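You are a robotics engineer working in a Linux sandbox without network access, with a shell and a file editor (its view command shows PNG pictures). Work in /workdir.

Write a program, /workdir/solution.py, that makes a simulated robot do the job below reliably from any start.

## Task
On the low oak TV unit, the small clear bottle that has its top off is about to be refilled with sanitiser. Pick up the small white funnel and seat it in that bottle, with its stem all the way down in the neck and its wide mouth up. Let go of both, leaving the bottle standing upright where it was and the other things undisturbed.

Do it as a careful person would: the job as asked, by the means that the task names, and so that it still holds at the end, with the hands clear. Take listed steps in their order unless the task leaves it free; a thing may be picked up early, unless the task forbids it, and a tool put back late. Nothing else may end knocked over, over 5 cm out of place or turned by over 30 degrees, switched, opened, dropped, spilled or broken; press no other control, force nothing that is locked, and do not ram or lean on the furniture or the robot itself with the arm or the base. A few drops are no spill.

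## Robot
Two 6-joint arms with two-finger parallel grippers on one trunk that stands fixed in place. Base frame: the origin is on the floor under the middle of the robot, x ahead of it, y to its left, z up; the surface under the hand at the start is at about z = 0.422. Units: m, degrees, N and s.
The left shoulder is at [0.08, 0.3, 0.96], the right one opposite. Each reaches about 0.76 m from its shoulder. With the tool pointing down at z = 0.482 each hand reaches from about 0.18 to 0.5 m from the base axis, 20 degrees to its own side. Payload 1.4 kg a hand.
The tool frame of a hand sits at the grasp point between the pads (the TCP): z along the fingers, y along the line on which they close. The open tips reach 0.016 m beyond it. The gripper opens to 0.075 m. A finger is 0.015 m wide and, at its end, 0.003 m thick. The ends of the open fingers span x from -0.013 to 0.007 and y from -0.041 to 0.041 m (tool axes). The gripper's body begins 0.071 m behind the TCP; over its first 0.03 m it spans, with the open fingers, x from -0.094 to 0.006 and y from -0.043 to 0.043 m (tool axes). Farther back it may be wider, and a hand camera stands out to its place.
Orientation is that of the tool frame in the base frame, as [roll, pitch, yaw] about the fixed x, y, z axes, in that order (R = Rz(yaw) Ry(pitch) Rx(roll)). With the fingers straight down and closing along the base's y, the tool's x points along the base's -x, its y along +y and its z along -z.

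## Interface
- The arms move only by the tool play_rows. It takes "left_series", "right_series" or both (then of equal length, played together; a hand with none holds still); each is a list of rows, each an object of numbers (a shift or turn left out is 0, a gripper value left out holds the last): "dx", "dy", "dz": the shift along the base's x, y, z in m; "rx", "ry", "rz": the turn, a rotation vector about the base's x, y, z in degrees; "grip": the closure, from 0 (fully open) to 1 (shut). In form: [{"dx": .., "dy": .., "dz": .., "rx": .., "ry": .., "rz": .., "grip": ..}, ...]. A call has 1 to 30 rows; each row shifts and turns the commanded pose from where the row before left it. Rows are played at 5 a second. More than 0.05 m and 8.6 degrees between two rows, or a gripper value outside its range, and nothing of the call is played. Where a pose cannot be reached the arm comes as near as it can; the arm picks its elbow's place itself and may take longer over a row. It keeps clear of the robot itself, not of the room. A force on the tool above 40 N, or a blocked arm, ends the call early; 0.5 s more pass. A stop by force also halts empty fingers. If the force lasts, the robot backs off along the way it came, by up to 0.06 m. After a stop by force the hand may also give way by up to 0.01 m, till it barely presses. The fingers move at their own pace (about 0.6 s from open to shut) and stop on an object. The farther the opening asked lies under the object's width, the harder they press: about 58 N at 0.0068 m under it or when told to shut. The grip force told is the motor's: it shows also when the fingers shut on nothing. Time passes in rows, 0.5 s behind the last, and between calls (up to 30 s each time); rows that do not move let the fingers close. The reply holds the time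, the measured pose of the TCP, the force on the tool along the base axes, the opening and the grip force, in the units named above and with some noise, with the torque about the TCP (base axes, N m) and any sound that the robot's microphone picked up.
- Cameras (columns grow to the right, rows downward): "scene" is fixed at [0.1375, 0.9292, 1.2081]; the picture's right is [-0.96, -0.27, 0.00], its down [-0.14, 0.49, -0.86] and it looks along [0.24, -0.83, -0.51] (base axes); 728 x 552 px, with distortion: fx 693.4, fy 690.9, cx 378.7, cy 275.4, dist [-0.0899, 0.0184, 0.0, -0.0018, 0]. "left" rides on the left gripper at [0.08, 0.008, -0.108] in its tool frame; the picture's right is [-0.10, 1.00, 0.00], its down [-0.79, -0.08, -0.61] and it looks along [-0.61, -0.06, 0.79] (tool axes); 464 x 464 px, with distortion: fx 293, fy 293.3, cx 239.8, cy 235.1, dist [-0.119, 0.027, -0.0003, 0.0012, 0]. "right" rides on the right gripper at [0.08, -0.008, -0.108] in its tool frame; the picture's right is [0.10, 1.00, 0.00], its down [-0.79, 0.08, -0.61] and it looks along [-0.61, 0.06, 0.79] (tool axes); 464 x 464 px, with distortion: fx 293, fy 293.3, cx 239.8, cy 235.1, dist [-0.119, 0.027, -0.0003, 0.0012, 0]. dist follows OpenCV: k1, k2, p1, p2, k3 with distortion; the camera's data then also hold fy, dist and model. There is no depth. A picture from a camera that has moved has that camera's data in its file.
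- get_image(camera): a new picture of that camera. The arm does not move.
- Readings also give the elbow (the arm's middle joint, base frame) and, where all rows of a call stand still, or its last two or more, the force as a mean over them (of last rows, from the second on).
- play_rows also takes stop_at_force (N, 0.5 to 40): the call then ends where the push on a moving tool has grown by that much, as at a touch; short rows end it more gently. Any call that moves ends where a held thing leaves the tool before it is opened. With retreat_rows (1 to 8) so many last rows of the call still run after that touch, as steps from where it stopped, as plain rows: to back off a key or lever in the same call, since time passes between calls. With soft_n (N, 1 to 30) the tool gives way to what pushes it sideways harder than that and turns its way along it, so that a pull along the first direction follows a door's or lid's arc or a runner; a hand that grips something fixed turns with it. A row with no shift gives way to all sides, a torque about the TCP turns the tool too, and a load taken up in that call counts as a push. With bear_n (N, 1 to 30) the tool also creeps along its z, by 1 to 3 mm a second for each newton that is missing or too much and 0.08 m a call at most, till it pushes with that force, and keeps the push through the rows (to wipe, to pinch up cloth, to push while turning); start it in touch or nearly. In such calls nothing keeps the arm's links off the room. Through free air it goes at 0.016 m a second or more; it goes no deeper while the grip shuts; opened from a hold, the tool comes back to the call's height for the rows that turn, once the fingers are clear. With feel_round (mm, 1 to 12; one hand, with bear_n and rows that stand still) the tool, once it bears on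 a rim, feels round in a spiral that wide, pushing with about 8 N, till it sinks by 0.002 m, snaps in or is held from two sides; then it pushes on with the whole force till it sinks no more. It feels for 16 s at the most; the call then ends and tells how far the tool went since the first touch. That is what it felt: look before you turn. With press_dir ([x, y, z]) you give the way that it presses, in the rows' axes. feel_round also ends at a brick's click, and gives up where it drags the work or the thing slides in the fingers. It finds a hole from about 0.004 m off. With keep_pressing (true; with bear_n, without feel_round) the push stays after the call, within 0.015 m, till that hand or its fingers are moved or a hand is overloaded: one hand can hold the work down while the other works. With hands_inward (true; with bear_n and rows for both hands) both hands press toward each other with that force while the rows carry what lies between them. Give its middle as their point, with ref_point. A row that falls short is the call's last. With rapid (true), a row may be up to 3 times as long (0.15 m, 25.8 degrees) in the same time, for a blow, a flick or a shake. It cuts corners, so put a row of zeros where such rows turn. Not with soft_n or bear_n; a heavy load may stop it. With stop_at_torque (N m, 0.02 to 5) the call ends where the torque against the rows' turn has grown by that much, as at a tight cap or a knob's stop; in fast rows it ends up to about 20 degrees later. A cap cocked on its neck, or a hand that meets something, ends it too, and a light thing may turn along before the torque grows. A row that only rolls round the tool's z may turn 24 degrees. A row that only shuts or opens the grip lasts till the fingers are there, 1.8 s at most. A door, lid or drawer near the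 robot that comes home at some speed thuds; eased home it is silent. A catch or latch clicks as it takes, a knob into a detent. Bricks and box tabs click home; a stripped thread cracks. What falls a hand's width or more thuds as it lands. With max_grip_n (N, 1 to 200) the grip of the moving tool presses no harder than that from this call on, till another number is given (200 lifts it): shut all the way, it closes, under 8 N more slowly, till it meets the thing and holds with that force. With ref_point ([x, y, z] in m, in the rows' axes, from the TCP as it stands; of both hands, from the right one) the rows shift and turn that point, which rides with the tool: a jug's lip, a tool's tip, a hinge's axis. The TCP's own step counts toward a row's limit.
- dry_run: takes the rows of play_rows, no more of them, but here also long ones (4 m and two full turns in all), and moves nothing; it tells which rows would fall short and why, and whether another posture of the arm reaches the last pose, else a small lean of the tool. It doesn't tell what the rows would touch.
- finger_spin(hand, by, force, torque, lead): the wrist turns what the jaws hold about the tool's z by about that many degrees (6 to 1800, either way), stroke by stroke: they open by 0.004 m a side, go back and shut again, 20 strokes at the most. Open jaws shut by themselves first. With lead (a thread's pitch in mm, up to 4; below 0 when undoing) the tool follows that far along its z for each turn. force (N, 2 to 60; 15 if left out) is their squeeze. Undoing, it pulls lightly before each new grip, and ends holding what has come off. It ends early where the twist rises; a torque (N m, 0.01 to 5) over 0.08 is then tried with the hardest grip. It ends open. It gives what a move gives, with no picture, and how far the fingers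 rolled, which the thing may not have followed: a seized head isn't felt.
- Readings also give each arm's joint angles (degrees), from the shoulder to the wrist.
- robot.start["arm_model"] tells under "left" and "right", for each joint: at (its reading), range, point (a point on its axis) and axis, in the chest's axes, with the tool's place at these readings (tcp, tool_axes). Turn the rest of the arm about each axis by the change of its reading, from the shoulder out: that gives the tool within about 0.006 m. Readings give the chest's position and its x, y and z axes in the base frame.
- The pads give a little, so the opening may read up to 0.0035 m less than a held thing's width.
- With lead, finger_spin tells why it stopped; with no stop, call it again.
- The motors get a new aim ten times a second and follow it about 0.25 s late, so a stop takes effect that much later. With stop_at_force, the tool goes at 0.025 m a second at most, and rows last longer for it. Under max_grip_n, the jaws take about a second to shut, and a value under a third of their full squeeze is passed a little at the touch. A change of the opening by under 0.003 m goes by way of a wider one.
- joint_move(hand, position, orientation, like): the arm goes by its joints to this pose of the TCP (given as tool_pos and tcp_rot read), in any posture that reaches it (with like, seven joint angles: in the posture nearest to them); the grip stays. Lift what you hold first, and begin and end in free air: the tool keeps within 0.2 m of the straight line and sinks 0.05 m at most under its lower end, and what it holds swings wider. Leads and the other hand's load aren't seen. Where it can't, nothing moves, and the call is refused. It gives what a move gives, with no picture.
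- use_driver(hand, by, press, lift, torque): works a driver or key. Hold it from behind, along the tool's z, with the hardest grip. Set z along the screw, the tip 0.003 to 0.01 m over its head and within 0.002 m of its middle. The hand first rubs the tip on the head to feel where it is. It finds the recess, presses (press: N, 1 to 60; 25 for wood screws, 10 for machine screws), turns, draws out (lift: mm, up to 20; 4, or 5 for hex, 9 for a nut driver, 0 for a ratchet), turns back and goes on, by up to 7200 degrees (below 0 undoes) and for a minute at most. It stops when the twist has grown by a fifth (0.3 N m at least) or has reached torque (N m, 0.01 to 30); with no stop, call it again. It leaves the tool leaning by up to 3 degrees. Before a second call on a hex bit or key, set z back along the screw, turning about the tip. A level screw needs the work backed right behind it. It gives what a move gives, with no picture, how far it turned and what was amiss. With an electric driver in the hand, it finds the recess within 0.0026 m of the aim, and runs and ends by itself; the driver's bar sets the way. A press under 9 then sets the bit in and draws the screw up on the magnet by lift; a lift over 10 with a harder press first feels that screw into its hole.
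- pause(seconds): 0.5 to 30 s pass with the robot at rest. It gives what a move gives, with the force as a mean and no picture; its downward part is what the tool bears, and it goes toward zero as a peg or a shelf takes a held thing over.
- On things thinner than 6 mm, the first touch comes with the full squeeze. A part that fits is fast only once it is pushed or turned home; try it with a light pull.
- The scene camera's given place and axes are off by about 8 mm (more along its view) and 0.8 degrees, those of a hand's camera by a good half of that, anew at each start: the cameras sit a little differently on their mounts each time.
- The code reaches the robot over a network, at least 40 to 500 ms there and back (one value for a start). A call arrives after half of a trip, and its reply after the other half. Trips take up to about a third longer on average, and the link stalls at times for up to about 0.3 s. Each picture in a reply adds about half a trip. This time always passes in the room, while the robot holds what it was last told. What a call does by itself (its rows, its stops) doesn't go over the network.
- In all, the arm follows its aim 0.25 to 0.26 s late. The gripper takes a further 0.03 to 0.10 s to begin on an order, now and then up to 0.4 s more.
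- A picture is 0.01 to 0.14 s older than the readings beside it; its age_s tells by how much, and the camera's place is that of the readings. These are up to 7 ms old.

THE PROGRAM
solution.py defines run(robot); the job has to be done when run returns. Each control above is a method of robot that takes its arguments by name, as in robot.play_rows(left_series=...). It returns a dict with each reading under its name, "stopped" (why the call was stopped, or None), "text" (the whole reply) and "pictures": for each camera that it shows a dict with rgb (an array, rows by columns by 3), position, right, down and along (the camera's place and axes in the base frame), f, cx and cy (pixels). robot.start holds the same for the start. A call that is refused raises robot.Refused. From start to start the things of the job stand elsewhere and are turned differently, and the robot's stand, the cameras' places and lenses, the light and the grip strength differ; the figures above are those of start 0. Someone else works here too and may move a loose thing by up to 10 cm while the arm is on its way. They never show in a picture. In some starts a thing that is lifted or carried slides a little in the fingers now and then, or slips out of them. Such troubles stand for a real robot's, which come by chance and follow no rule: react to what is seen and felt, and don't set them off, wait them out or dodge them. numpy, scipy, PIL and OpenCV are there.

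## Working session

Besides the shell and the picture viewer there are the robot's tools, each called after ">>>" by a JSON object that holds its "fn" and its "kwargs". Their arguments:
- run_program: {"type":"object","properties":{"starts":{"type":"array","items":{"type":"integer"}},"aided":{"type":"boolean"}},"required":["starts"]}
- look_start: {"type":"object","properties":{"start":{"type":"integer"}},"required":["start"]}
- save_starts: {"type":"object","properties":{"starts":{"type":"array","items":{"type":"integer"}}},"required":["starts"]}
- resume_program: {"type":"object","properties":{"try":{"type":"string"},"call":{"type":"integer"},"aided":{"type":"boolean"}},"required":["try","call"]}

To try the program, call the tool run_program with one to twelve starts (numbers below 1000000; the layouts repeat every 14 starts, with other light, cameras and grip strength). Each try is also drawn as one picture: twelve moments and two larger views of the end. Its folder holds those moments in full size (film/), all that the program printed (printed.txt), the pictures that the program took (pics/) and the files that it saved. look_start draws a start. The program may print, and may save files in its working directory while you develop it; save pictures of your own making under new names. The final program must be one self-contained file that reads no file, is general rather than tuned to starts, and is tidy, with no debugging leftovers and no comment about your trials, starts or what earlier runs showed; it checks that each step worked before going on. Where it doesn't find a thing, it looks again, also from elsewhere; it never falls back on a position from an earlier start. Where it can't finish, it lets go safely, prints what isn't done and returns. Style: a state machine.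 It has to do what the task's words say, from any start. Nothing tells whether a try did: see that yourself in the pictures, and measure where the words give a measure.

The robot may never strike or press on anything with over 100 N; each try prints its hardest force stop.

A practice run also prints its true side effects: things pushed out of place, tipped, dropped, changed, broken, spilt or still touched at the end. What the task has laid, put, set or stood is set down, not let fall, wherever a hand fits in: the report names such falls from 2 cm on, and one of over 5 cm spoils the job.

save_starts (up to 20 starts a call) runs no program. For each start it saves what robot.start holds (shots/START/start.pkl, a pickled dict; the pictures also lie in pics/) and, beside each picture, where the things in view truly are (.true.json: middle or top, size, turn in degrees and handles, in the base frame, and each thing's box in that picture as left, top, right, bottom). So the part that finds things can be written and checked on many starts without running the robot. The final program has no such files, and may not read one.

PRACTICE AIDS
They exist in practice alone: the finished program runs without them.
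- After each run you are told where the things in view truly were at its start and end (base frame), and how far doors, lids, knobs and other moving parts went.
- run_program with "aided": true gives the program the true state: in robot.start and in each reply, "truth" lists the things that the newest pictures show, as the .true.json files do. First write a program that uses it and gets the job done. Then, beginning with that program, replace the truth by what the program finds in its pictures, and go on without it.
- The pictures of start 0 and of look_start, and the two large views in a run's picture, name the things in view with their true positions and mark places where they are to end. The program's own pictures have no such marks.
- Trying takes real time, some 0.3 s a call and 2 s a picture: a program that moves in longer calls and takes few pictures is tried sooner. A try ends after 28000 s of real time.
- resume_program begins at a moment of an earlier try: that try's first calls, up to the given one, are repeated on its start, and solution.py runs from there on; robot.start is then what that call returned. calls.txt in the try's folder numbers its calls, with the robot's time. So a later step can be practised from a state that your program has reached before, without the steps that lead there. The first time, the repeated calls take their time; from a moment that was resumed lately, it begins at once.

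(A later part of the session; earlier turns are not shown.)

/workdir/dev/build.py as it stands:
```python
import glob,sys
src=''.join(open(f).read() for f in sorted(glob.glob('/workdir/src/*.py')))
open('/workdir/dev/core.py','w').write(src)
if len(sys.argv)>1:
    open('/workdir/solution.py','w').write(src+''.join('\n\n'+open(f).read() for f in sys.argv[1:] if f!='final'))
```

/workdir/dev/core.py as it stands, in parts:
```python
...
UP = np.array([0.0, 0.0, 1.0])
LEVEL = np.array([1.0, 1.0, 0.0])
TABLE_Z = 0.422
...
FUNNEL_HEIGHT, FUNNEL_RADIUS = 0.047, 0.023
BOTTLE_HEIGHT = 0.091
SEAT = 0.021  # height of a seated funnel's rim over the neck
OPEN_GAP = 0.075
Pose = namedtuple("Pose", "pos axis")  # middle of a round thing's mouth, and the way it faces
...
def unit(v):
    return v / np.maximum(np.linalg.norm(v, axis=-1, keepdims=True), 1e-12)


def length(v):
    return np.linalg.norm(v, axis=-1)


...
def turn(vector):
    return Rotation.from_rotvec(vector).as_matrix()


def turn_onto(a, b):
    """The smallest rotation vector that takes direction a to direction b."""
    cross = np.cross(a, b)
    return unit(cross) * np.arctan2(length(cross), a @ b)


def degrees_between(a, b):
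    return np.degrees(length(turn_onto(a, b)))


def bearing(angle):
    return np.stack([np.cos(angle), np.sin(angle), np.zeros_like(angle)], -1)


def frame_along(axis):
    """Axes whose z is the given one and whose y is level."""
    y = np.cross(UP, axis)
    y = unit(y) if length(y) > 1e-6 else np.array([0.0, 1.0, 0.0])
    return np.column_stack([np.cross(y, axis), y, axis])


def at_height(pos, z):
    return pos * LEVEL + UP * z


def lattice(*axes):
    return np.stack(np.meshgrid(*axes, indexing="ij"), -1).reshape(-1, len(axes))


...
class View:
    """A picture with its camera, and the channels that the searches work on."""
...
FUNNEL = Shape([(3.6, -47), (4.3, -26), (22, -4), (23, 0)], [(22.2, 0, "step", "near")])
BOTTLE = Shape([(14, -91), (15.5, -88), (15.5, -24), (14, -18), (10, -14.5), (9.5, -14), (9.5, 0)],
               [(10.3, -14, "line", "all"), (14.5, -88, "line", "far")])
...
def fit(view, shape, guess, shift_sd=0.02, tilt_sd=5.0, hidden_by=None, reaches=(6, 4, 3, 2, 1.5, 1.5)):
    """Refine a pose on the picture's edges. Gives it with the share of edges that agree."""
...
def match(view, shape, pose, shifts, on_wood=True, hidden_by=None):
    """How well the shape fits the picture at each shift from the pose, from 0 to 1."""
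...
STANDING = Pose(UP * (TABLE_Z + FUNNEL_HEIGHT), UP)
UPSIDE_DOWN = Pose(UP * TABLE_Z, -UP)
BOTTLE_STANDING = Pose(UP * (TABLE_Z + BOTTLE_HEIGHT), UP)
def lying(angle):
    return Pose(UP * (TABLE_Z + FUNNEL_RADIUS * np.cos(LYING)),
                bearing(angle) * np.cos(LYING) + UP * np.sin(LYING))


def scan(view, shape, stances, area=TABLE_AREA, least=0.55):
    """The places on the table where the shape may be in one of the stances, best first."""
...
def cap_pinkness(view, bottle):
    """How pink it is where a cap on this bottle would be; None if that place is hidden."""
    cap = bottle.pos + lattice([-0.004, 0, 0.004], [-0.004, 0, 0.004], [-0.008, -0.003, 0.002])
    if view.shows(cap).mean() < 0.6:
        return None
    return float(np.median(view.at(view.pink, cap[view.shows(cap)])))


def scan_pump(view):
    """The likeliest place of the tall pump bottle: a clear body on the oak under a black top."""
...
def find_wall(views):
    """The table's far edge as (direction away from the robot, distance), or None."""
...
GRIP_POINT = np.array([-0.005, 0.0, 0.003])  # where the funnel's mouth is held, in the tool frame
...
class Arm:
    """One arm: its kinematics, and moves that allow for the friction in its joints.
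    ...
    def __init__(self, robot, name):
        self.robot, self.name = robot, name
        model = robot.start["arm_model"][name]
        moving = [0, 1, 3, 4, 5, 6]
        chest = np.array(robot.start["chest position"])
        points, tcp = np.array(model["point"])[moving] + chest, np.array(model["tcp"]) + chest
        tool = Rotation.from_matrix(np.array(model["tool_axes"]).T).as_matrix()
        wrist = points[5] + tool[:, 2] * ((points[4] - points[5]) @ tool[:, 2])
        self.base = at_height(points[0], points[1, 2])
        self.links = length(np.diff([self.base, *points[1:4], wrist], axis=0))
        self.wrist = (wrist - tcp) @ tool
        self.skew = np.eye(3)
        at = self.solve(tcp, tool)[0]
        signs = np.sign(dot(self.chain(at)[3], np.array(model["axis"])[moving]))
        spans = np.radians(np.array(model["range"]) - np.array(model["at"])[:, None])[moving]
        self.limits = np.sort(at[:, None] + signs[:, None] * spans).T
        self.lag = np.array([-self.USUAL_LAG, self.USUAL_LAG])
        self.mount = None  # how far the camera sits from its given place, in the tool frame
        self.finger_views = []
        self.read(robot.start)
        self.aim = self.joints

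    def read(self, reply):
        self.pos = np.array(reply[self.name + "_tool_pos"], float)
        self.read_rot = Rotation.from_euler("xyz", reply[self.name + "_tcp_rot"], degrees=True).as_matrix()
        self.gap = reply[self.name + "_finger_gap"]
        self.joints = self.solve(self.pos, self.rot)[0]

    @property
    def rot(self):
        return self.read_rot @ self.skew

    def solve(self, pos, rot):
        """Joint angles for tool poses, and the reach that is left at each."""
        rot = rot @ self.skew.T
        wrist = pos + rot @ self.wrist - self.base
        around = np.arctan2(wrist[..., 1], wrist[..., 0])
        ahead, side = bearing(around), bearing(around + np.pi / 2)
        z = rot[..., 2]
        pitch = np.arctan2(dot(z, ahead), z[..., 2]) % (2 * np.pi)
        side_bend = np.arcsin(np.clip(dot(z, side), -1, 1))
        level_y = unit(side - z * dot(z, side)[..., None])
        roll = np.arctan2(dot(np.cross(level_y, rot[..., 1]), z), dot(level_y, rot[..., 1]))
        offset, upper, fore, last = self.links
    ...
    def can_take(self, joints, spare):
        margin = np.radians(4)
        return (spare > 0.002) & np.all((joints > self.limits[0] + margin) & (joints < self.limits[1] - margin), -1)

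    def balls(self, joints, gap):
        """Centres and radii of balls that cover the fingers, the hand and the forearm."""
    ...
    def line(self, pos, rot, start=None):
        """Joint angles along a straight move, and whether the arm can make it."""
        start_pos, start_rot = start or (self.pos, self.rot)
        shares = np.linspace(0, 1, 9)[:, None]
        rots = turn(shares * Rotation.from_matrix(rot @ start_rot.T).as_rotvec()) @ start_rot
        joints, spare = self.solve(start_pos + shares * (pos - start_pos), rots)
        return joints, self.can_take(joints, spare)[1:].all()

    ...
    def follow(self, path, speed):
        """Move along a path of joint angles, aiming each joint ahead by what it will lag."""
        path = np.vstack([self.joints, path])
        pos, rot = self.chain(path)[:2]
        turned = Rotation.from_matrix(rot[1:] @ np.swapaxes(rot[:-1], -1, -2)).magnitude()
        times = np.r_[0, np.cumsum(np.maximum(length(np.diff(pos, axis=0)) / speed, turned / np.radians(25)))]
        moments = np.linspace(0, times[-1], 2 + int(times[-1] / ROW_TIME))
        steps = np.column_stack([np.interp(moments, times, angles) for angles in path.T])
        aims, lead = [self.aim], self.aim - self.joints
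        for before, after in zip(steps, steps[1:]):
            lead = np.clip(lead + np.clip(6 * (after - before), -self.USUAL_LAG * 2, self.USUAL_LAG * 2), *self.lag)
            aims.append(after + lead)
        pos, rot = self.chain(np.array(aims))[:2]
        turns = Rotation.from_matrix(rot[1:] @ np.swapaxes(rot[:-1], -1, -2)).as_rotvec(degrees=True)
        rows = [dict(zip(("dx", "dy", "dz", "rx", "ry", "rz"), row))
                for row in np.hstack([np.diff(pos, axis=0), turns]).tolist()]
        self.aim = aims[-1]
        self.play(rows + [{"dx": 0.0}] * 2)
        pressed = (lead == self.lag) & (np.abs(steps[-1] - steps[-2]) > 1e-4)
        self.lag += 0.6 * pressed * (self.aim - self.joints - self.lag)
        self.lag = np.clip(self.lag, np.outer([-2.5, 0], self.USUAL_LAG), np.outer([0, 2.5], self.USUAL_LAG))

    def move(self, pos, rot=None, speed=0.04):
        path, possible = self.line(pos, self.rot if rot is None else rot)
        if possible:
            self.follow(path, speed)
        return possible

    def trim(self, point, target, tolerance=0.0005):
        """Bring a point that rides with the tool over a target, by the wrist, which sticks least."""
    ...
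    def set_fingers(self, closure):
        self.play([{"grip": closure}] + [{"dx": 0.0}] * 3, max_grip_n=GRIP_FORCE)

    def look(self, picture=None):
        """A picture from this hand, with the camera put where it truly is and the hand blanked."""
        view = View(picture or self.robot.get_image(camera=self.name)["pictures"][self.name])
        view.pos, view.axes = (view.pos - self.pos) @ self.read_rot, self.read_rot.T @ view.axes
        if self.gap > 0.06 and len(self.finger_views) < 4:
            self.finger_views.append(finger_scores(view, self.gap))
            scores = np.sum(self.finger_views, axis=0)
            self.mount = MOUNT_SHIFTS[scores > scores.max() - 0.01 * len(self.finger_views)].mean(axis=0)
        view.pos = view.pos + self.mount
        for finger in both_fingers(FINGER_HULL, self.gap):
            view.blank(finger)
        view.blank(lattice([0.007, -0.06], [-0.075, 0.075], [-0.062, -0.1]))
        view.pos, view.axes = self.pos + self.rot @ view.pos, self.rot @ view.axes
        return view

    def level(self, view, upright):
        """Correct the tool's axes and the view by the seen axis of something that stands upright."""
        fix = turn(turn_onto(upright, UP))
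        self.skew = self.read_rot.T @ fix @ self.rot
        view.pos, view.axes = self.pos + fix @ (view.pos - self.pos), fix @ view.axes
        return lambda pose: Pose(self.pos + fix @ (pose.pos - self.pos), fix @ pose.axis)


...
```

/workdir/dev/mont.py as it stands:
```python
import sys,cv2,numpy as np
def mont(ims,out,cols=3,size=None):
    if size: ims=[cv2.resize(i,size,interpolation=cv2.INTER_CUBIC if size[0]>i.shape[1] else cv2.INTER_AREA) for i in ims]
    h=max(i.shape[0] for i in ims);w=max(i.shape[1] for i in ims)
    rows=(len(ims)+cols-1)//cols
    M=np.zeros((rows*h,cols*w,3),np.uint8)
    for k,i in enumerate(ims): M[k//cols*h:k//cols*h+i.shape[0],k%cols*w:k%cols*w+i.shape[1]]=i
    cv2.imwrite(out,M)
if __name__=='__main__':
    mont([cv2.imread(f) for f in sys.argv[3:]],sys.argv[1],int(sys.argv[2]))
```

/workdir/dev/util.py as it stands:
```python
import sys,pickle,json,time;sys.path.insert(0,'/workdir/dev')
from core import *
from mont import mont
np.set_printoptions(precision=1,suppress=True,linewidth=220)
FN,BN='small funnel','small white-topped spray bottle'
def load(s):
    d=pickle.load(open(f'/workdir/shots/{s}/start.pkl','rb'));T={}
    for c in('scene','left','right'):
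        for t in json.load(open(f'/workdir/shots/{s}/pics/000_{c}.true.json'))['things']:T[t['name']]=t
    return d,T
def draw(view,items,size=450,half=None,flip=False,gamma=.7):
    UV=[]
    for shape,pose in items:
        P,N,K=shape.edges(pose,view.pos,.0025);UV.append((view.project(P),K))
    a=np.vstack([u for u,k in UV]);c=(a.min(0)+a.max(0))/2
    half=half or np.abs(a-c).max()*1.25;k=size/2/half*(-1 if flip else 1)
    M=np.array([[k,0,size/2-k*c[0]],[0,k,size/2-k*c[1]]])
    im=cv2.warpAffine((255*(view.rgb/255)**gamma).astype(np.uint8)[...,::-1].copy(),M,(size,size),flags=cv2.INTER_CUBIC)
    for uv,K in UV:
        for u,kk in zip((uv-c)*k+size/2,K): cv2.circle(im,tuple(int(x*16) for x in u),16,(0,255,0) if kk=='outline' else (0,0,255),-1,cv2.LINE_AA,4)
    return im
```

```bash
cd /workdir; python3 - <<'E'
import re
p='src/d_arm.py'; s=open(p).read()
s=s.replace('''        self.read(robot.start)
        self.aim = self.joints

    def read(self, reply):
        self.pos = np.array(reply[self.name + "_tool_pos"], float)
        self.read_rot = Rotation.from_euler("xyz", reply[self.name + "_tcp_rot"], degrees=True).as_matrix()
        self.gap = reply[self.name + "_finger_gap"]
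        self.joints = self.solve(self.pos, self.rot)[0]

    @property
    def rot(self):
        return self.read_rot @ self.skew
''','''        self.read(robot.start)
        self.aim = self.joints
        view = View(robot.start["pictures"][name])
        self.camera_pos, self.camera_axes = (view.pos - self.pos) @ self.read_rot, self.read_rot.T @ view.axes

    def read(self, reply):
        self.pos = np.array(reply[self.name + "_tool_pos"], float)
        self.read_rot = Rotation.from_euler("xyz", reply[self.name + "_tcp_rot"], degrees=True).as_matrix()
        self.gap = reply[self.name + "_finger_gap"]

    @property
    def rot(self):
        return self.read_rot @ self.skew

    @property
    def joints(self):
        return self.solve(self.pos, self.rot)[0]

    def to_tool(self, pose):
        return Pose((pose.pos - self.pos) @ self.rot, pose.axis @ self.rot)

    def from_tool(self, pose):
        return Pose(self.pos + self.rot @ pose.pos, self.rot @ pose.axis)
''')
s=s.replace('''        self.lag = np.clip(self.lag, np.outer([-2.5, 0], self.USUAL_LAG), np.outer([0, 2.5], self.USUAL_LAG))
''','''        self.lag = np.clip(self.lag, np.outer([-2.5, 0], self.USUAL_LAG), np.outer([0, 2.5], self.USUAL_LAG))
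        self.aim = self.joints + np.clip(self.aim - self.joints, -4 * self.USUAL_LAG, 4 * self.USUAL_LAG)
''')
s=s.replace('''    def look(self, picture=None):
        """A picture from this hand, with the camera put where it truly is and the hand blanked."""
        view = View(picture or self.robot.get_image(camera=self.name)["pictures"][self.name])
        view.pos, view.axes = (view.pos - self.pos) @ self.read_rot, self.read_rot.T @ view.axes
''','''    def look(self):
        """A picture from this hand, with the camera put where it truly is and the hand blanked."""
        view = View(self.robot.get_image(camera=self.name)["pictures"][self.name])
        self.read_rot = view.axes @ self.camera_axes.T
        self.pos = view.pos - self.read_rot @ self.camera_pos
        view.pos, view.axes = self.camera_pos, self.camera_axes
''')
open(p,'w').write(s)
E
cat > src/e_room.py <<'E'


# ---------------------------------------------------------------- the room

Sighting = namedtuple("Sighting", "kind score pose picture")
Post = namedtuple("Post", "top radius")  # an upright cylinder that is to be kept clear of

FALLEN = [lying(angle) for angle in np.arange(24) * np.pi / 12] + [UPSIDE_DOWN]
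PINK = 0.033  # a bottle whose top is pinker than this has its cap on


def sightings(view, picture, stances):
    found = {"funnel": scan(view, FUNNEL, stances), "bottle": scan(view, BOTTLE, [BOTTLE_STANDING]),
             "pump": scan_pump(view)}
    return [Sighting(kind, score, pose, picture) for kind in found for score, pose in found[kind][:5]]


def register(seen, count):
    """How far each picture's things lie from their mean place, since no camera is quite true."""
    base = np.bincount([s.picture for s in seen], [s.score ** 3 for s in seen], count).argmax()
    shifts, weights = np.zeros((count, 3)), np.zeros(count)
    for picture in range(count):
        pairs = [(a, b) for a in seen for b in seen if (a.picture, b.picture, a.kind) == (picture, base, b.kind)]
        if pairs:
            gaps = np.array([a.pose.pos - b.pose.pos for a, b in pairs]) * LEVEL
            trust = np.array([a.score * b.score for a, b in pairs]) * np.exp(-(length(gaps) / 0.055) ** 2)
            votes = trust * np.exp(-(length(gaps[:, None] - gaps) / 0.015) ** 2)
            votes = votes[votes.sum(axis=1).argmax()]
            if votes.sum() > 0.15:
                shifts[picture], weights[picture] = votes @ gaps / votes.sum(), min(votes.sum(), 1.0)
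    return shifts - weights @ shifts / max(weights.sum(), 1e-6)


class Room:
    """What stands on the table, put together from several pictures."""

    def __init__(self, views, stances):
        seen = [s for picture, view in enumerate(views) for s in sightings(view, picture, stances)]
        shifts = register(seen, len(views))
        self.wall = find_wall(list(zip(views, shifts)))
        self.funnel, self.bottle, self.posts = None, None, []
        taken = []
        for group in self._group(seen, shifts):
            kind, axis = group[0].kind, group[0].pose.axis
            pos = np.mean([s.pose.pos - shifts[s.picture] for s in group], axis=0)
            if any(length((pos - other) * LEVEL) < 0.028 for other in taken):
                continue
            taken.append(pos)
            if kind == "pump":
                self.posts += [Post(at_height(pos, TABLE_Z + 0.2), 0.045), Post(at_height(pos, TABLE_Z + 0.25), 0.035)]
            elif kind == "funnel":
                self.funnel = self.funnel or Pose(at_height(pos, group[0].pose.pos[2]), axis)
            else:
                pinkness = [cap_pinkness(views[s.picture], s.pose) for s in group]
                if self.bottle is None and np.median([p for p in pinkness if p is not None] or [1]) < PINK:
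                    self.bottle = Pose(pos, UP)
                else:
                    self.posts.append(Post(pos + UP * 0.033, 0.018))

    @staticmethod
    def _group(seen, shifts):
        """Sightings of one thing from different sides, the surest things first."""
        groups = []
        for s in sorted(seen, key=lambda s: -s.score):
            for group in groups:
                apart = s.pose.pos - shifts[s.picture] - group[0].pose.pos + shifts[group[0].picture]
                if s.kind == group[0].kind and length(apart * LEVEL) < 0.025:
                    group.append(s)
                    break
            else:
                groups.append([s])
        sure = [group for group in groups if len(group) > 1 and group[0].score > 0.62]
        return sorted(sure, key=lambda group: -sum(s.score - 0.5 for s in group))

    def shift(self, by):
        by = by * LEVEL
        self.posts = [Post(top + by, radius) for top, radius in self.posts]
        self.bottle = self.bottle and Pose(self.bottle.pos + by, self.bottle.axis)
        self.wall = self.wall and (self.wall[0], self.wall[1] + self.wall[0] @ by)

    def clearance(self, centres, radii, spare_bottle=True):
        """The least gap between each set of balls and the table, the wall, the trunk and the things."""
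        x, z = centres[..., 0], centres[..., 2]
        gaps = [z - TABLE_Z + 0.01, np.maximum(x - 0.14, np.abs(z - 0.86) - 0.07), length(centres * LEVEL) - 0.11]
        if self.wall:
            gaps.append(self.wall[1] - centres @ self.wall[0])
        for top, radius in self.posts + [Post(self.bottle.pos, 0.016)] * bool(spare_bottle and self.bottle):
            beside, above = length((centres - top) * LEVEL) - radius, z - top[2]
            gaps.append(np.hypot(np.maximum(beside, 0), np.maximum(above, 0)))
        return (np.min(gaps, axis=0) - radii).min(axis=-1)


# ---------------------------------------------------------------- planning

SPINS = np.radians(np.arange(0, 360, 5.0))
SLANTS = np.radians(np.arange(15, 59, 4.3))  # how far the fingers may lean from the funnel's axis
STAND_OFF = 0.085  # from a place of work to where the hand first looks at it

Leg = namedtuple("Leg", "arm hold target")  # an arm grips the funnel so and takes it there


def hold_at(slant):
    """The funnel's pose in the tool frame when its rim is gripped at this slant."""
    return Pose(GRIP_POINT, np.array([-np.sin(slant), 0.0, -np.cos(slant)]))


def seated_in(bottle):
    return Pose(bottle.pos + bottle.axis * SEAT, bottle.axis)


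def tool_poses(hold, target):
    """The tool's poses, all round the funnel's axis, that bring a funnel held so to the target."""
    rots = frame_along(target.axis) @ turn(SPINS[:, None] * UP) @ frame_along(hold.axis).T
    return target.pos - rots @ hold.pos, rots


def way_out(rot):
    """The direction in which the hand leaves a place: between straight up and straight back."""
    return unit(UP - rot[..., 2])


def pose_costs(room, arm, hold, target):
    """How awkward each of tool_poses is, for reach, for room round the hand and for the wrist."""
    pos, rots = tool_poses(hold, target)
    joints, spare = arm.solve(pos, rots)
    back_joints, back_spare = arm.solve(pos + STAND_OFF * way_out(rots), rots)
    able = arm.can_take(joints, spare) & arm.can_take(back_joints, back_spare)
    costs = np.full(len(SPINS), np.inf)
    if able.any():
        on_table = target.pos[2] < TABLE_Z + BOTTLE_HEIGHT
        gap = np.minimum(room.clearance(*arm.balls(joints[able], OPEN_GAP), spare_bottle=on_table),
                         room.clearance(*arm.balls(back_joints[able], OPEN_GAP)) + 0.005)
        awkward = (np.maximum(0, (0.035 - spare[able]) / 0.015) ** 2 + np.maximum(0, (0.05 - gap) / 0.016) ** 2
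                   + (joints[able, 4] / 0.8) ** 2 + (joints[able, 5] / 2) ** 2 + (rots[able, 2, 1] / 0.2) ** 2)
        costs[able] = np.where(gap > 0.008, awkward, np.inf)
    return costs


def best_pose(room, arm, hold, target):
    """The least awkward tool pose for the target, or None."""
    costs = pose_costs(room, arm, hold, target)
    pos, rots = tool_poses(hold, target)
    return (pos[costs.argmin()], rots[costs.argmin()]) if np.isfinite(costs.min()) else None


def free_spots(room, near):
    """Bare places between the things, and so surely on the table, where the funnel may be put down."""
    things = np.array([post.top for post in room.posts] + [room.bottle.pos]) * LEVEL
    spots = [near * LEVEL]
    for spot in (near * LEVEL + (things - near * LEVEL) * np.arange(0.15, 0.9, 0.07)[:, None, None]).reshape(-1, 3):
        if length(things - spot).min() > 0.055 and length(np.array(spots) - spot).min() > 0.018:
            spots.append(spot)
    return spots


def plan(room, arms, holding=None):
    """The first leg of the easiest way to the bottle, with stops on the table where no grip serves both ends."""
    grips = [(arm, hold_at(slant)) for arm in arms for slant in SLANTS] + [holding] * bool(holding)
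    liking = np.r_[np.tile(((SLANTS - np.radians(35)) / np.radians(30)) ** 2, len(arms)), [0] * bool(holding)]

    def costs(target):
        return liking + [pose_costs(room, arm, hold, target).min() for arm, hold in grips]

    first = np.r_[np.full(len(grips) - 1, np.inf), 0] if holding else costs(room.funnel)
    targets = [seated_in(room.bottle)]
    table = [costs(targets[0])]
    if (first + table[0]).min() > STOP_COST:
        targets += [Pose(STANDING.pos + spot, UP) for spot in free_spots(room, room.funnel.pos)]
        table += [costs(target) for target in targets[1:]]
    table = np.array(table)
    fresh = table[:, :len(arms) * len(SLANTS)]
    legs = (fresh[:, None] + fresh).min(axis=-1) + STOP_COST
    rest = np.r_[0, np.full(len(targets) - 1, np.inf)]
    for _ in range(2):
        rest = np.minimum(rest, (legs + rest).min(axis=1))
    total = first + table + rest[:, None]
    target, grip = np.unravel_index(total.argmin(), total.shape)
    return Leg(*grips[grip], targets[target]) if np.isfinite(total.min()) else None
E
sed -i 's/^STAND_OFF = 0.085 .*/&\nSTOP_COST = 9  # what putting the funnel down on the way weighs against awkward poses/' src/e_room.py
cat > src/f_job.py <<'E'


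# ---------------------------------------------------------------- the job

# Where each hand looks over the table from, as (x, y, z, heading, tilt); it waits at the first.
LOOKOUTS = {
    "left": [(0.31, 0.33, 0.80, -35, 0), (0.42, 0.10, 0.78, -20, 5), (0.33, 0.02, 0.78, 0, -8)],
    "right": [(0.28, -0.30, 0.80, 40, 0), (0.36, -0.10, 0.78, 25, 0), (0.46, -0.02, 0.78, 20, 10)],
}


def lookout(arm, number):
    *pos, heading, tilt = LOOKOUTS[arm.name][number]
    return np.array(pos), Rotation.from_euler("yz", [180 - tilt, heading], degrees=True).as_matrix()


def find_near(view, shape, expected, span, hidden_by=None):
    """The thing's pose within the span of where it is expected, or None."""
    area = (expected.pos[:2] - span, expected.pos[:2] + span)
    stances = [Pose(UP * (expected.pos[2] + rise), expected.axis) for rise in (-0.012, 0, 0.012)]
    fits = [fit(view, shape, guess, hidden_by=hidden_by) for _, guess in scan(view, shape, stances, area, 0.35)[:3]]
    if shape is BOTTLE:
        fits = [f for f in fits if (cap_pinkness(view, f[0]) or 0) < PINK]
    pose, agree = max(fits, key=lambda f: f[1], default=(None, 0))
    trace("find_near", view=view, shape=shape, pose=pose, agree=agree, expected=expected)
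    return pose if agree > 0.5 else None


def track(view, shape, expected, span=0.004, hidden_by=None):
    """The pose of a thing whose place is known to within the span, or None."""
    steps = np.arange(-span, span + 1e-6, 0.001)
    shifts = lattice(steps, steps, [0.0]) @ frame_along(unit(expected.pos - view.pos)).T
    scores = match(view, shape, expected, shifts, on_wood=False, hidden_by=hidden_by)
    guesses = [expected, Pose(expected.pos + shifts[scores.argmax()], expected.axis)]
    pose, agree = max((fit(view, shape, guess, 0.005, 3.0, hidden_by) for guess in guesses), key=lambda f: f[1])
    trace("track", view=view, shape=shape, pose=pose, agree=agree, expected=expected)
    return pose if agree > 0.5 else None


def tip_of(funnel):
    return funnel.pos - funnel.axis * FUNNEL_HEIGHT


class Job:
    """The state machine. Each state is a method that gives the next state."""

    def __init__(self, robot):
        self.robot = robot
        self.arms = [Arm(robot, "left"), Arm(robot, "right")]
        self.arm = self.arms[0]  # the one at work
        self.room = None
        self.leg = None
        self.held = None  # the funnel's pose in the tool frame while it is gripped
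        self.doubted = None  # where the funnel was mapped when the hand last found it elsewhere
        self.misses = 0  # surveys in a row that led to no plan

    def run(self):
        state = self.survey
        for _ in range(70):
            trace("state", name=state.__name__, job=self)
            try:
                state = state()
            except Stopped as stop:
                trace("stopped", why=str(stop))
                state = self.recover
            if state is None:
                return
        self.give_up()

    # ------------------------------------------------------------ moves

    def travel(self, arm, pos, rot):
        """Go up, across and down, as low as the things on the table allow."""
        options = []
        for height in (0.61, 0.66, 0.72, 0.78):
            start, end = (at_height(p, max(p[2], height)) for p in (arm.pos, pos))
            rise, can_rise = arm.line(start, arm.rot)
            sink, can_sink = arm.line(pos, rot, (end, rot))
            across = np.linspace(rise[-1], sink[0], 20)
            gap = self.room.clearance(*arm.balls(across, OPEN_GAP)).min() if self.room else height - 0.78
            options.append((can_rise and can_sink, min(gap, 0.04), -height, np.vstack([rise, across, sink])))
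        arm.follow(max(options, key=lambda option: option[:3])[3], 0.08 if self.held else 0.12)

    def bring(self, hold, target, offset):
        """Move straight, turning the hand as little as may be, till the hold is at the target plus the offset."""
        arm = self.arm
        rot = turn(turn_onto(arm.rot @ hold.axis, target.axis)) @ arm.rot
        return arm.move(target.pos + offset - rot @ hold.pos, rot)

    def back_off(self):
        self.arm.move(self.arm.pos + UP * 0.03)
        self.arm.move(self.arm.pos + 0.055 * way_out(self.arm.rot))

    def see_held(self, view):
        """Measure anew how the funnel sits in the fingers."""
        funnel = track(view, FUNNEL, self.arm.from_tool(self.held), 0.008)
        if funnel:
            self.held = self.arm.to_tool(funnel)
        return funnel

    # ------------------------------------------------------------ states

    def survey(self):
        """Look over the table from both hands and the fixed camera."""
        arms = sorted(self.arms, key=lambda arm: arm is not self.arm)
        views = []
        for number in range(2 + min(self.misses, 1)):
            for arm in arms:
                self.travel(arm, *lookout(arm, number))
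                views.append(self.levelled_view(arm))
                if number:
                    self.travel(arm, *lookout(arm, 0))
        views.append(View(self.robot.get_image(camera="scene")["pictures"]["scene"]))
        self.room = Room(views, [STANDING])
        if self.room.funnel is None:
            self.room = Room(views, FALLEN)
        trace("room", room=self.room, views=views)
        return self.choose

    def levelled_view(self, arm):
        view = arm.look()
        fits = [fit(view, BOTTLE, guess, reaches=(3, 2, 1.5, 1.5)) for _, guess in scan(view, BOTTLE, [BOTTLE_STANDING])[:3]]
        axes = [pose.axis for pose, agree in fits if agree > 0.5]
        if axes:
            arm.level(view, unit(np.sum(axes, axis=0) + 0.5 * UP))
        return view

    def choose(self):
        """Plan the next leg: which hand, which grip, and where to."""
        found = self.room.funnel and self.room.bottle
        self.leg = found and plan(self.room, self.arms, self.held and (self.arm, self.held))
        trace("plan", leg=self.leg)
        if not self.leg:
            self.misses += 1
            return self.survey if self.misses < 3 else self.give_up
        self.misses = 0
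        if self.leg.arm is not self.arm:
            self.travel(self.arm, *lookout(self.arm, 0))
            self.arm = self.leg.arm
        return self.carry if self.held else self.approach

    def approach(self):
        """Bring the open hand near the funnel and find it from there."""
        arm, room = self.arm, self.room
        pos, rot = best_pose(room, arm, self.leg.hold, room.funnel)
        self.travel(arm, pos + STAND_OFF * way_out(rot), rot)
        view = arm.look()
        funnel = find_near(view, FUNNEL, room.funnel, 0.05)
        if funnel and room.funnel.axis[2] > 0.9:
            funnel = arm.level(view, funnel.axis)(funnel)
        confirmed = self.doubted is not None and length(room.funnel.pos - self.doubted) < 0.012
        if not funnel or (length((funnel.pos - room.funnel.pos) * LEVEL) > 0.02 and not confirmed):
            self.doubted = room.funnel.pos
            return self.survey
        room.shift(funnel.pos - room.funnel.pos)
        room.funnel = funnel
        self.leg = plan(room, [arm]) if self.leg.target.pos[2] > TABLE_Z + BOTTLE_HEIGHT else self.leg
        return self.reach if self.leg else self.choose

    def reach(self):
        """Lower the open fingers round the funnel's rim, looking on the way."""
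        arm, room, hold = self.arm, self.room, self.leg.hold
        goal = best_pose(room, arm, hold, room.funnel)
        if goal is None:
            return self.choose
        if degrees_between(goal[1][:, 1], arm.rot[:, 1]) > 12:
            self.travel(arm, goal[0] + STAND_OFF * way_out(goal[1]), goal[1])
        for back in (0.045, 0.018, 0.0):
            moved = self.bring(hold, room.funnel, back * way_out(arm.rot))
            view = arm.look()
            funnel = moved and track(view, FUNNEL, room.funnel, 0.008)
            if not funnel:
                self.back_off()
                return self.survey
            room.funnel = arm.level(view, funnel.axis)(funnel) if funnel.axis[2] > 0.9 else funnel
        return self.grip

    def grip(self):
        """Centre the fingers on the rim, close them lightly and see that they hold it."""
        arm, room = self.arm, self.room
        for _ in range(3):
            miss = arm.to_tool(room.funnel).pos - GRIP_POINT
            if abs(miss[1]) < 0.0008 and length(miss) < 0.003:
                break
            if length(miss) > 0.003:
                arm.move(arm.pos + arm.rot @ miss, speed=0.02)
            arm.trim(arm.pos + arm.rot @ GRIP_POINT, room.funnel.pos)
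            room.funnel = track(arm.look(), FUNNEL, room.funnel) or room.funnel
        self.held = arm.to_tool(room.funnel)
        arm.set_fingers(1.0)
        if abs(arm.gap - 2 * FUNNEL_RADIUS) > 0.005 or not self.see_held(arm.look()):
            self.held = None
            arm.set_fingers(0.0)
            self.back_off()
            return self.survey
        arm.move(arm.pos + UP * 0.02)
        return self.carry

    def carry(self):
        """Take the funnel to just before its target, and find the bottle from there."""
        arm, room = self.arm, self.room
        to_bottle = self.leg.target.pos[2] > TABLE_Z + BOTTLE_HEIGHT
        goal = best_pose(room, arm, self.held, seated_in(room.bottle) if to_bottle else self.leg.target)
        if goal is None:
            return self.choose
        self.travel(arm, goal[0] + STAND_OFF * way_out(goal[1]), goal[1])
        view = arm.look()
        funnel = self.see_held(view)
        if not to_bottle:
            return self.set_down
        bottle = find_near(view, BOTTLE, room.bottle, 0.12, hidden_by=funnel)
        if not bottle:
            return self.survey
        bottle = arm.level(view, bottle.axis)(bottle)
        moved = length((bottle.pos - room.bottle.pos) * LEVEL) > 0.02
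        room.bottle = bottle
        return self.choose if moved else self.insert

    def sight_neck(self):
        """See funnel and bottle in one picture; False if either is not where it was."""
        view = self.arm.look()
        funnel = self.see_held(view)
        bottle = funnel and track(view, BOTTLE, self.room.bottle, 0.006, hidden_by=funnel)
        if bottle:
            self.room.bottle = Pose(bottle.pos, UP)
        return bool(bottle)

    def insert(self):
        """Lower the stem into the neck in steps, centring it before each."""
        arm, room = self.arm, self.room
        for height in (0.06, 0.04, 0.02, 0.009, 0.002):
            moved = self.bring(self.held, seated_in(room.bottle), UP * height)
            for _ in range(4):
                if not (moved and self.sight_neck()):
                    self.back_off()
                    return self.choose
                funnel = arm.from_tool(self.held)
                point = funnel.pos - funnel.axis * min(FUNNEL_HEIGHT, SEAT + height)
                trace("insert", height=height, miss=point - room.bottle.pos, funnel=funnel)
                if height > 0.05 or length((point - room.bottle.pos) * LEVEL) < 0.0012:
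                    break
                arm.trim(point, room.bottle.pos)
        return self.release

    def set_down(self):
        """Stand the funnel on the table, for a new grip or for the other hand."""
        arm, target = self.arm, self.leg.target
        target = Pose(at_height(target.pos, self.room.funnel.pos[2]), UP)
        for height in (0.03, 0.01, -0.002):
            self.bring(self.held, target, UP * height)
            self.see_held(arm.look())
        self.room.funnel, self.held = arm.from_tool(self.held), None
        arm.set_fingers(0.0)
        self.back_off()
        return self.survey

    def release(self):
        self.held = None
        self.arm.set_fingers(0.0)
        self.back_off()
        return self.check

    def check(self):
        """See that the funnel sits deep and upright in the bottle, which stands upright."""
        view = self.arm.look()
        funnel = track(view, FUNNEL, seated_in(self.room.bottle), 0.008)
        bottle = funnel and track(view, BOTTLE, self.room.bottle, 0.008, hidden_by=funnel)
        trace("check", funnel=funnel, bottle=bottle)
        return self.finish

    def finish(self):
        self.travel(self.arm, *lookout(self.arm, 0))
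        print("The funnel is seated in the bottle.")

    def recover(self):
        """After a stopped move: note whether the funnel is still held, get clear and look again."""
        if self.held and self.arm.gap < FUNNEL_RADIUS:
            self.held = None
        self.back_off()
        if not self.held:
            self.arm.set_fingers(0.0)
        return self.choose if self.held else self.survey

    def give_up(self):
        print("Not done: the funnel is not seated in the bottle.")


def run(robot):
    Job(robot).run()
E
cat > dev/hook.py <<'E'
import pickle as _pk, time as _tm, traceback as _tb
_LOG = []; _TR = open("trace.txt", "w") if __name__ != "core" else None
_LAST = {}
def _f(v, k=1000): return "[" + " ".join("%.1f" % (x * k) for x in v) + "]"
def _p(p): return "None" if not p else _f(p.pos) + _f(np.degrees(p.axis[:2]), 1) + ("v" if p.axis[2] < 0 else "")
def _say(*a):
    print(*a, file=_TR, flush=True)
def _truth():
    out = ""
    for t in _LAST.get("truth", []):
        if t["name"] == "small funnel": out += " TF%s t%s z%s" % (_f(t["centre"]), t["tilt"], _f(t["foot_top_z"]))
        if t["name"] == "small white-topped spray bottle": out += " TB%s t%s" % (_f(t["centre"]), t["tilt"])
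    return out
def trace(tag, **k):
    n = len(_LOG)
    if tag == "state":
        a = k["job"].arm
        _say("== %s call %d t=%.0f %s %s gap %.1f held %s" % (k["name"], n, _LAST.get("clock", 0), a.name, _f(a.pos), a.gap * 1000, _p(k["job"].held)))
    elif tag in ("find_near", "track"):
        _say("  #%d %s %s %.2f %s d%s" % (n, tag, "F" if k["shape"] is FUNNEL else "B", k["agree"], _p(k["pose"]), _f(k["pose"].pos - k["expected"].pos) if k["pose"] else ""), _truth())
        _FITS.append((n, tag, "F" if k["shape"] is FUNNEL else "B", k["view"].pos, k["view"].axes, k["pose"] and tuple(k["pose"]), k["agree"], tuple(k["expected"])))
    elif tag == "room":
        r = k["room"]
        _say("  room F", _p(r.funnel), "B", _p(r.bottle), [_f(p.top) for p in r.posts], r.wall and (round(np.degrees(np.arctan2(r.wall[0][1], r.wall[0][0]))), round(r.wall[1], 3)), _truth())
    elif tag == "plan":
        l = k["leg"]
        _say("  plan", l and (l.arm.name, round(np.degrees(np.arccos(-l.hold.axis[2]))), _p(l.target)))
    else:
        _say("  " + tag, {a: (_p(b) if isinstance(b, Pose) else _f(b) if isinstance(b, np.ndarray) else b) for a, b in k.items()})
_FITS = []
class _Spy:
    def __init__(self, robot): self._r = robot; self.start = robot.start; self.Refused = robot.Refused
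    def __getattr__(self, name):
        def call(**k):
            r = getattr(self._r, name)(**k)
            _LAST.update({a: r[a] for a in ("truth", "clock") if a in r})
            _LOG.append((name, k, _slim(r)))
            return r
        return call
def _slim(r):
    r = dict(r)
    r["pictures"] = {c: {a: b for a, b in p.items() if a != "rgb"} for c, p in (r.get("pictures") or {}).items()}
    return r
_run = run
def run(robot):
    t0 = _tm.process_time()
    try:
        _run(_Spy(robot))
    except Exception:
        _say(_tb.format_exc()); print(_tb.format_exc()[-400:])
    finally:
        _say("cpu %.0f" % (_tm.process_time() - t0))
        _pk.dump(dict(start=_slim(robot.start), log=_LOG, fits=_FITS), open("log.pkl", "wb"))
E
python3 dev/build.py dev/hook.py; cd dev; python3 - <<'E'
from util import *
import core
core.trace=lambda *a,**k:None
class R: pass
for s in range(14):
    d,T=load(s); r=R(); r.start=d
    arms=[Arm(r,'left'),Arm(r,'right')]
    room=Room.__new__(Room)
    room.funnel=Pose(at_height(np.array(T[FN]['centre']),.469),UP); room.bottle=Pose(at_height(np.array(T[BN]['centre']),.513),UP)
    P=np.array(T['large black-topped pump bottle']['centre'])
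    room.posts=[Post(at_height(P,.622),.045),Post(at_height(P,.672),.035)]+[Post(at_height(np.array(T[n]['centre']),.546),.018) for n in('small pink-topped lotion bottle','small pink-topped spray bottle')]
    aw=bearing(np.radians(-45.)); room.wall=(aw,P@aw+.19)
    t=time.time(); leg=plan(room,arms); t=time.time()-t
    if not leg: print(s,None); continue
    o=''
    for tg in(room.funnel,leg.target):
        c=pose_costs(room,leg.arm,leg.hold,tg);pos,rot=best_pose(room,leg.arm,leg.hold,tg);j,sp=leg.arm.solve(pos,rot)
        o+=' | cost %.1f spare %.0f gap %.0f j %s'%(c.min(),sp*1000,1000*room.clearance(*leg.arm.balls(j,.075),spare_bottle=tg.pos[2]<.5),np.degrees(j).round())
    print(s,leg.arm.name,round(np.degrees(np.arccos(-leg.hold.axis[2]))),(leg.target.pos*1000).round(),'%.1fs'%t,o)
for a in arms:
    for n in range(3):
        j,sp=a.solve(*lookout(a,n));print(a.name,n,np.degrees(j),a.can_take(j,sp),room.clearance(*a.balls(j,.075)))
E
```

```text
0 left 32 [486. -17. 534.] 0.1s  | cost 0.4 spare 48 gap 40 j [-19. 100.  50.  -2.  -1.   1.] | cost 0.3 spare 51 gap 43 j [-39.  90.  51.   9.  13. -21.]
1 left 41 [354. -67. 534.] 0.1s  | cost 0.4 spare 80 gap 39 j [-31.  99.  65. -24.   1.  -1.] | cost 0.0 spare 128 gap 48 j [-49.  84.  83. -27.  -7.   8.]
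2 left 37 [485.  13. 469.] 0.5s  | cost 0.4 spare 54 gap 39 j [-22. 100.  53. -10.   1.  -2.] | cost 0.5 spare 47 gap 39 j [-36. 101.  49.  -6.  10. -13.]
3 right 41 [435.  63. 534.] 0.1s  | cost 4.4 spare 26 gap 20 j [ 37. 106.  37.   5. -26.  35.] | cost 0.0 spare 85 gap 64 j [ 44.  88.  67. -15.   1.  -1.]Traceback (most recent call last):
  File "<stdin>", line 11, in <module>
KeyError: 'small pink-topped spray bottle'
```

```bash
cd /workdir/dev; cat > t_plan.py <<'E'
from util import *
import core
core.trace=lambda *a,**k:None
class R: pass
def trueroom(s):
    d,T=load(s); r=R(); r.start=d
    arms=[Arm(r,'left'),Arm(r,'right')]
    room=Room.__new__(Room)
    room.funnel=Pose(at_height(np.array(T[FN]['centre']),.469),UP); room.bottle=Pose(at_height(np.array(T[BN]['centre']),.513),UP)
    P=np.array(T['large black-topped pump bottle']['centre'])
    room.posts=[Post(at_height(P,.622),.045),Post(at_height(P,.672),.035)]+[Post(at_height(np.array(T[n]['centre']),.546),.018) for n in('small pink-topped lotion bottle','small pink-topped spray bottle') if n in T]
    aw=bearing(np.radians(-45.)); room.wall=(aw,P@aw+.19)
    return room,arms
if __name__=='__main__':
  for s in range(14):
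    try: room,arms=trueroom(s)
    except KeyError as e: print(s,e); continue
    t=time.time(); leg=plan(room,arms); t=time.time()-t
    if not leg: print(s,None); continue
    o=''
    for tg in(room.funnel,leg.target):
        c=pose_costs(room,leg.arm,leg.hold,tg);pos,rot=best_pose(room,leg.arm,leg.hold,tg);j,sp=leg.arm.solve(pos,rot)
        o+=' | cost %.1f spare %.0f gap %.0f j %s'%(c.min(),sp*1000,1000*room.clearance(*leg.arm.balls(j,.075),spare_bottle=tg.pos[2]<.5),np.degrees(j).round())
    print(s,leg.arm.name,round(np.degrees(np.arccos(-leg.hold.axis[2]))),(leg.target.pos*1000).round(),'%.1fs'%t,o)
  for a in arms:
    for n in range(3):
        j,sp=a.solve(*lookout(a,n));print(a.name,n,np.degrees(j),a.can_take(j,sp),room.clearance(*a.balls(j,.075)))
E
python3 t_plan.py
```

```text
0 left 32 [486. -17. 534.] 0.1s  | cost 0.4 spare 48 gap 40 j [-19. 100.  50.  -2.  -1.   1.] | cost 0.3 spare 51 gap 43 j [-39.  90.  51.   9.  13. -21.]
1 left 41 [354. -67. 534.] 0.1s  | cost 0.4 spare 80 gap 39 j [-31.  99.  65. -24.   1.  -1.] | cost 0.0 spare 128 gap 48 j [-49.  84.  83. -27.  -7.   8.]
2 left 37 [485.  13. 469.] 0.5s  | cost 0.4 spare 54 gap 39 j [-22. 100.  53. -10.   1.  -2.] | cost 0.5 spare 47 gap 39 j [-36. 101.  49.  -6.  10. -13.]
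3 right 41 [435.  63. 534.] 0.1s  | cost 4.4 spare 26 gap 20 j [ 37. 106.  37.   5. -26.  35.] | cost 0.0 spare 85 gap 64 j [ 44.  88.  67. -15.   1.  -1.]
4 left 45 [453. -35. 534.] 0.1s  | cost 0.4 spare 41 gap 39 j [-12. 105.  46. -16.   1.  -1.] | cost 0.3 spare 88 gap 48 j [-35.  88.  68. -17. -20.  22.]
5 right 37 [541. -94. 534.] 0.1s  | cost 0.8 spare 36 gap 39 j [ 46. 103.  43.   5. -23.  35.] | cost 3.1 spare 29 gap 28 j [ 16.  95.  39.  28.  32. -58.]
6 left 45 [ 414. -107.  534.] 0.1s  | cost 0.4 spare 90 gap 39 j [-30. 100.  69. -34.  -0.   0.] | cost 1.5 spare 50 gap 35 j [-42.  93.  51.   2. -32.  38.]
7 left 45 [499.  15. 534.] 0.1s  | cost 0.5 spare 30 gap 39 j [-12. 108.  39. -12.   1.  -1.] | cost 0.1 spare 87 gap 48 j [-37.  89.  67. -19.  15. -16.]
8 right 41 [557. -91. 534.] 0.1s  | cost 0.6 spare 96 gap 39 j [ 41.  97.  71. -27. -14.  16.] | cost 5.0 spare 27 gap 18 j [ 15.  96.  37.  23.  34. -52.]
9 left 45 [477.  87. 534.] 0.1s  | cost 1.0 spare 35 gap 39 j [ -8. 105.  42.  -2. -31.  37.] | cost 0.0 spare 137 gap 104 j [-28.  85.  86. -36.   2.  -2.]
10 left 49 [ 452. -163.  534.] 0.4s  | cost 0.4 spare 48 gap 39 j [-25. 106.  50. -25.   0.  -0.] | cost 8.7 spare 15 gap 8 j [-45. 104.  28.   3. -22.  21.]
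11 right 45 [ 626. -129.  534.] 0.1s  | cost 0.4 spare 78 gap 39 j [ 42. 101.  64. -30.  -2.   2.] | cost 7.2 spare 16 gap 13 j [ 22. 102.  29.  11. -25.  28.]
12 left 32 [330. -32. 534.] 0.1s  | cost 0.9 spare 71 gap 40 j [-32.  96.  61.   3. -25.  48.] | cost 0.0 spare 147 gap 64 j [-51.  80.  89. -20.   1.  -1.]
13 right 45 [639. -97. 534.] 0.2s  | cost 0.4 spare 34 gap 39 j [ 36. 107.  42. -14.  -1.   1.] | cost 11.9 spare 2 gap 8 j [ 15. 111.  10.  18.  21. -22.]
left 0 [  1.   17.8 114.9  47.3  -0.   36. ] True 0.0755529241911467
left 1 [-28.5  46.5  71.5  57.    0.7  -8.4] True 0.1394432821751857
left 2 [-39.8  50.1  67.6  68.4  -5.1 -39.5] True 0.09698102579959259
right 0 [  6.4  12.3 122.5  45.2   0.  -33.6] True 0.050120177891767835
right 1 [32.8 41.1 82.3 56.6 -0.   7.8] True 0.1074171799480325
right 2 [34.6 59.5 46.6 64.3 -2.5 14.4] True 0.14079741520560476
```

>>> {"fn": "run_program", "kwargs": {"starts": [0], "aided": true}}

```text
start 0: the program ran to its end; ended at 513 s after 191 calls; force stops 0; side effects: funnel tipped; funnel was dragged, not carried; picture: runs/005_start0/film.png
truly, at the start (base frame, m): small funnel middle [0.536, 0.137, 0.445], turned -7.0 degrees; small white-topped spray bottle middle [0.486, -0.017, 0.467], turned -60.0 degrees; large black pump head middle [0.409, -0.158, 0.654], slid to -0.0 (shut 0.0, open 0.014); large black pump top middle [0.405, -0.163, 0.531], turned 165.0 degrees; large black-topped pump bottle middle [0.405, -0.163, 0.52], turned 165.0 degrees; small pink pump middle [0.565, -0.005, 0.533], slid to -0.0 (shut 0.0, open 0.006); pink pump top middle [0.561, -0.001, 0.474], turned -41.0 degrees; small pink-topped lotion bottle middle [0.561, -0.001, 0.467], turned -41.0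 degrees; pink spray button middle [0.623, 0.057, 0.533], slid to -0.0 (shut 0.0, open 0.005); clear spray cover middle [0.623, 0.057, 0.529], turned -35.0 degrees; pink spray top middle [0.623, 0.057, 0.475], turned -35.0 degrees; small pink-topped spray bottle middle [0.623, 0.057, 0.467], turned -35.0 degrees
truly, at the end (base frame, m): small funnel middle [0.495, 0.076, 0.435], turned -11.0 degrees; small white-topped spray bottle middle [0.486, -0.017, 0.467], turned -60.0 degrees; large black pump head middle [0.409, -0.158, 0.654], slid to -0.0 (shut 0.0, open 0.014); large black pump top middle [0.405, -0.163, 0.531], turned 165.0 degrees; large black-topped pump bottle middle [0.405, -0.163, 0.52], turned 165.0 degrees
truly, parts that move: large black pump head slides from 0 (shut) to 14 (open) mm: -0 at the start, -0 to -0 on the way, -0 at the end; small pink pump slides from 0 (shut) to 6 (open) mm: -0 at the start, -0 to -0 on the way, -0 at the end; pink spray button slides from 0 (shut) to 5 (open) mm: -0 at the start, -0 to -0 on the way, -0 at the end; white spray button slides from 0 (shut) to 5 (open) mm: -0 at the start, -0 to -0 on the way, -0 at the end
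Not done: the funnel is not seated in the bottle.
```

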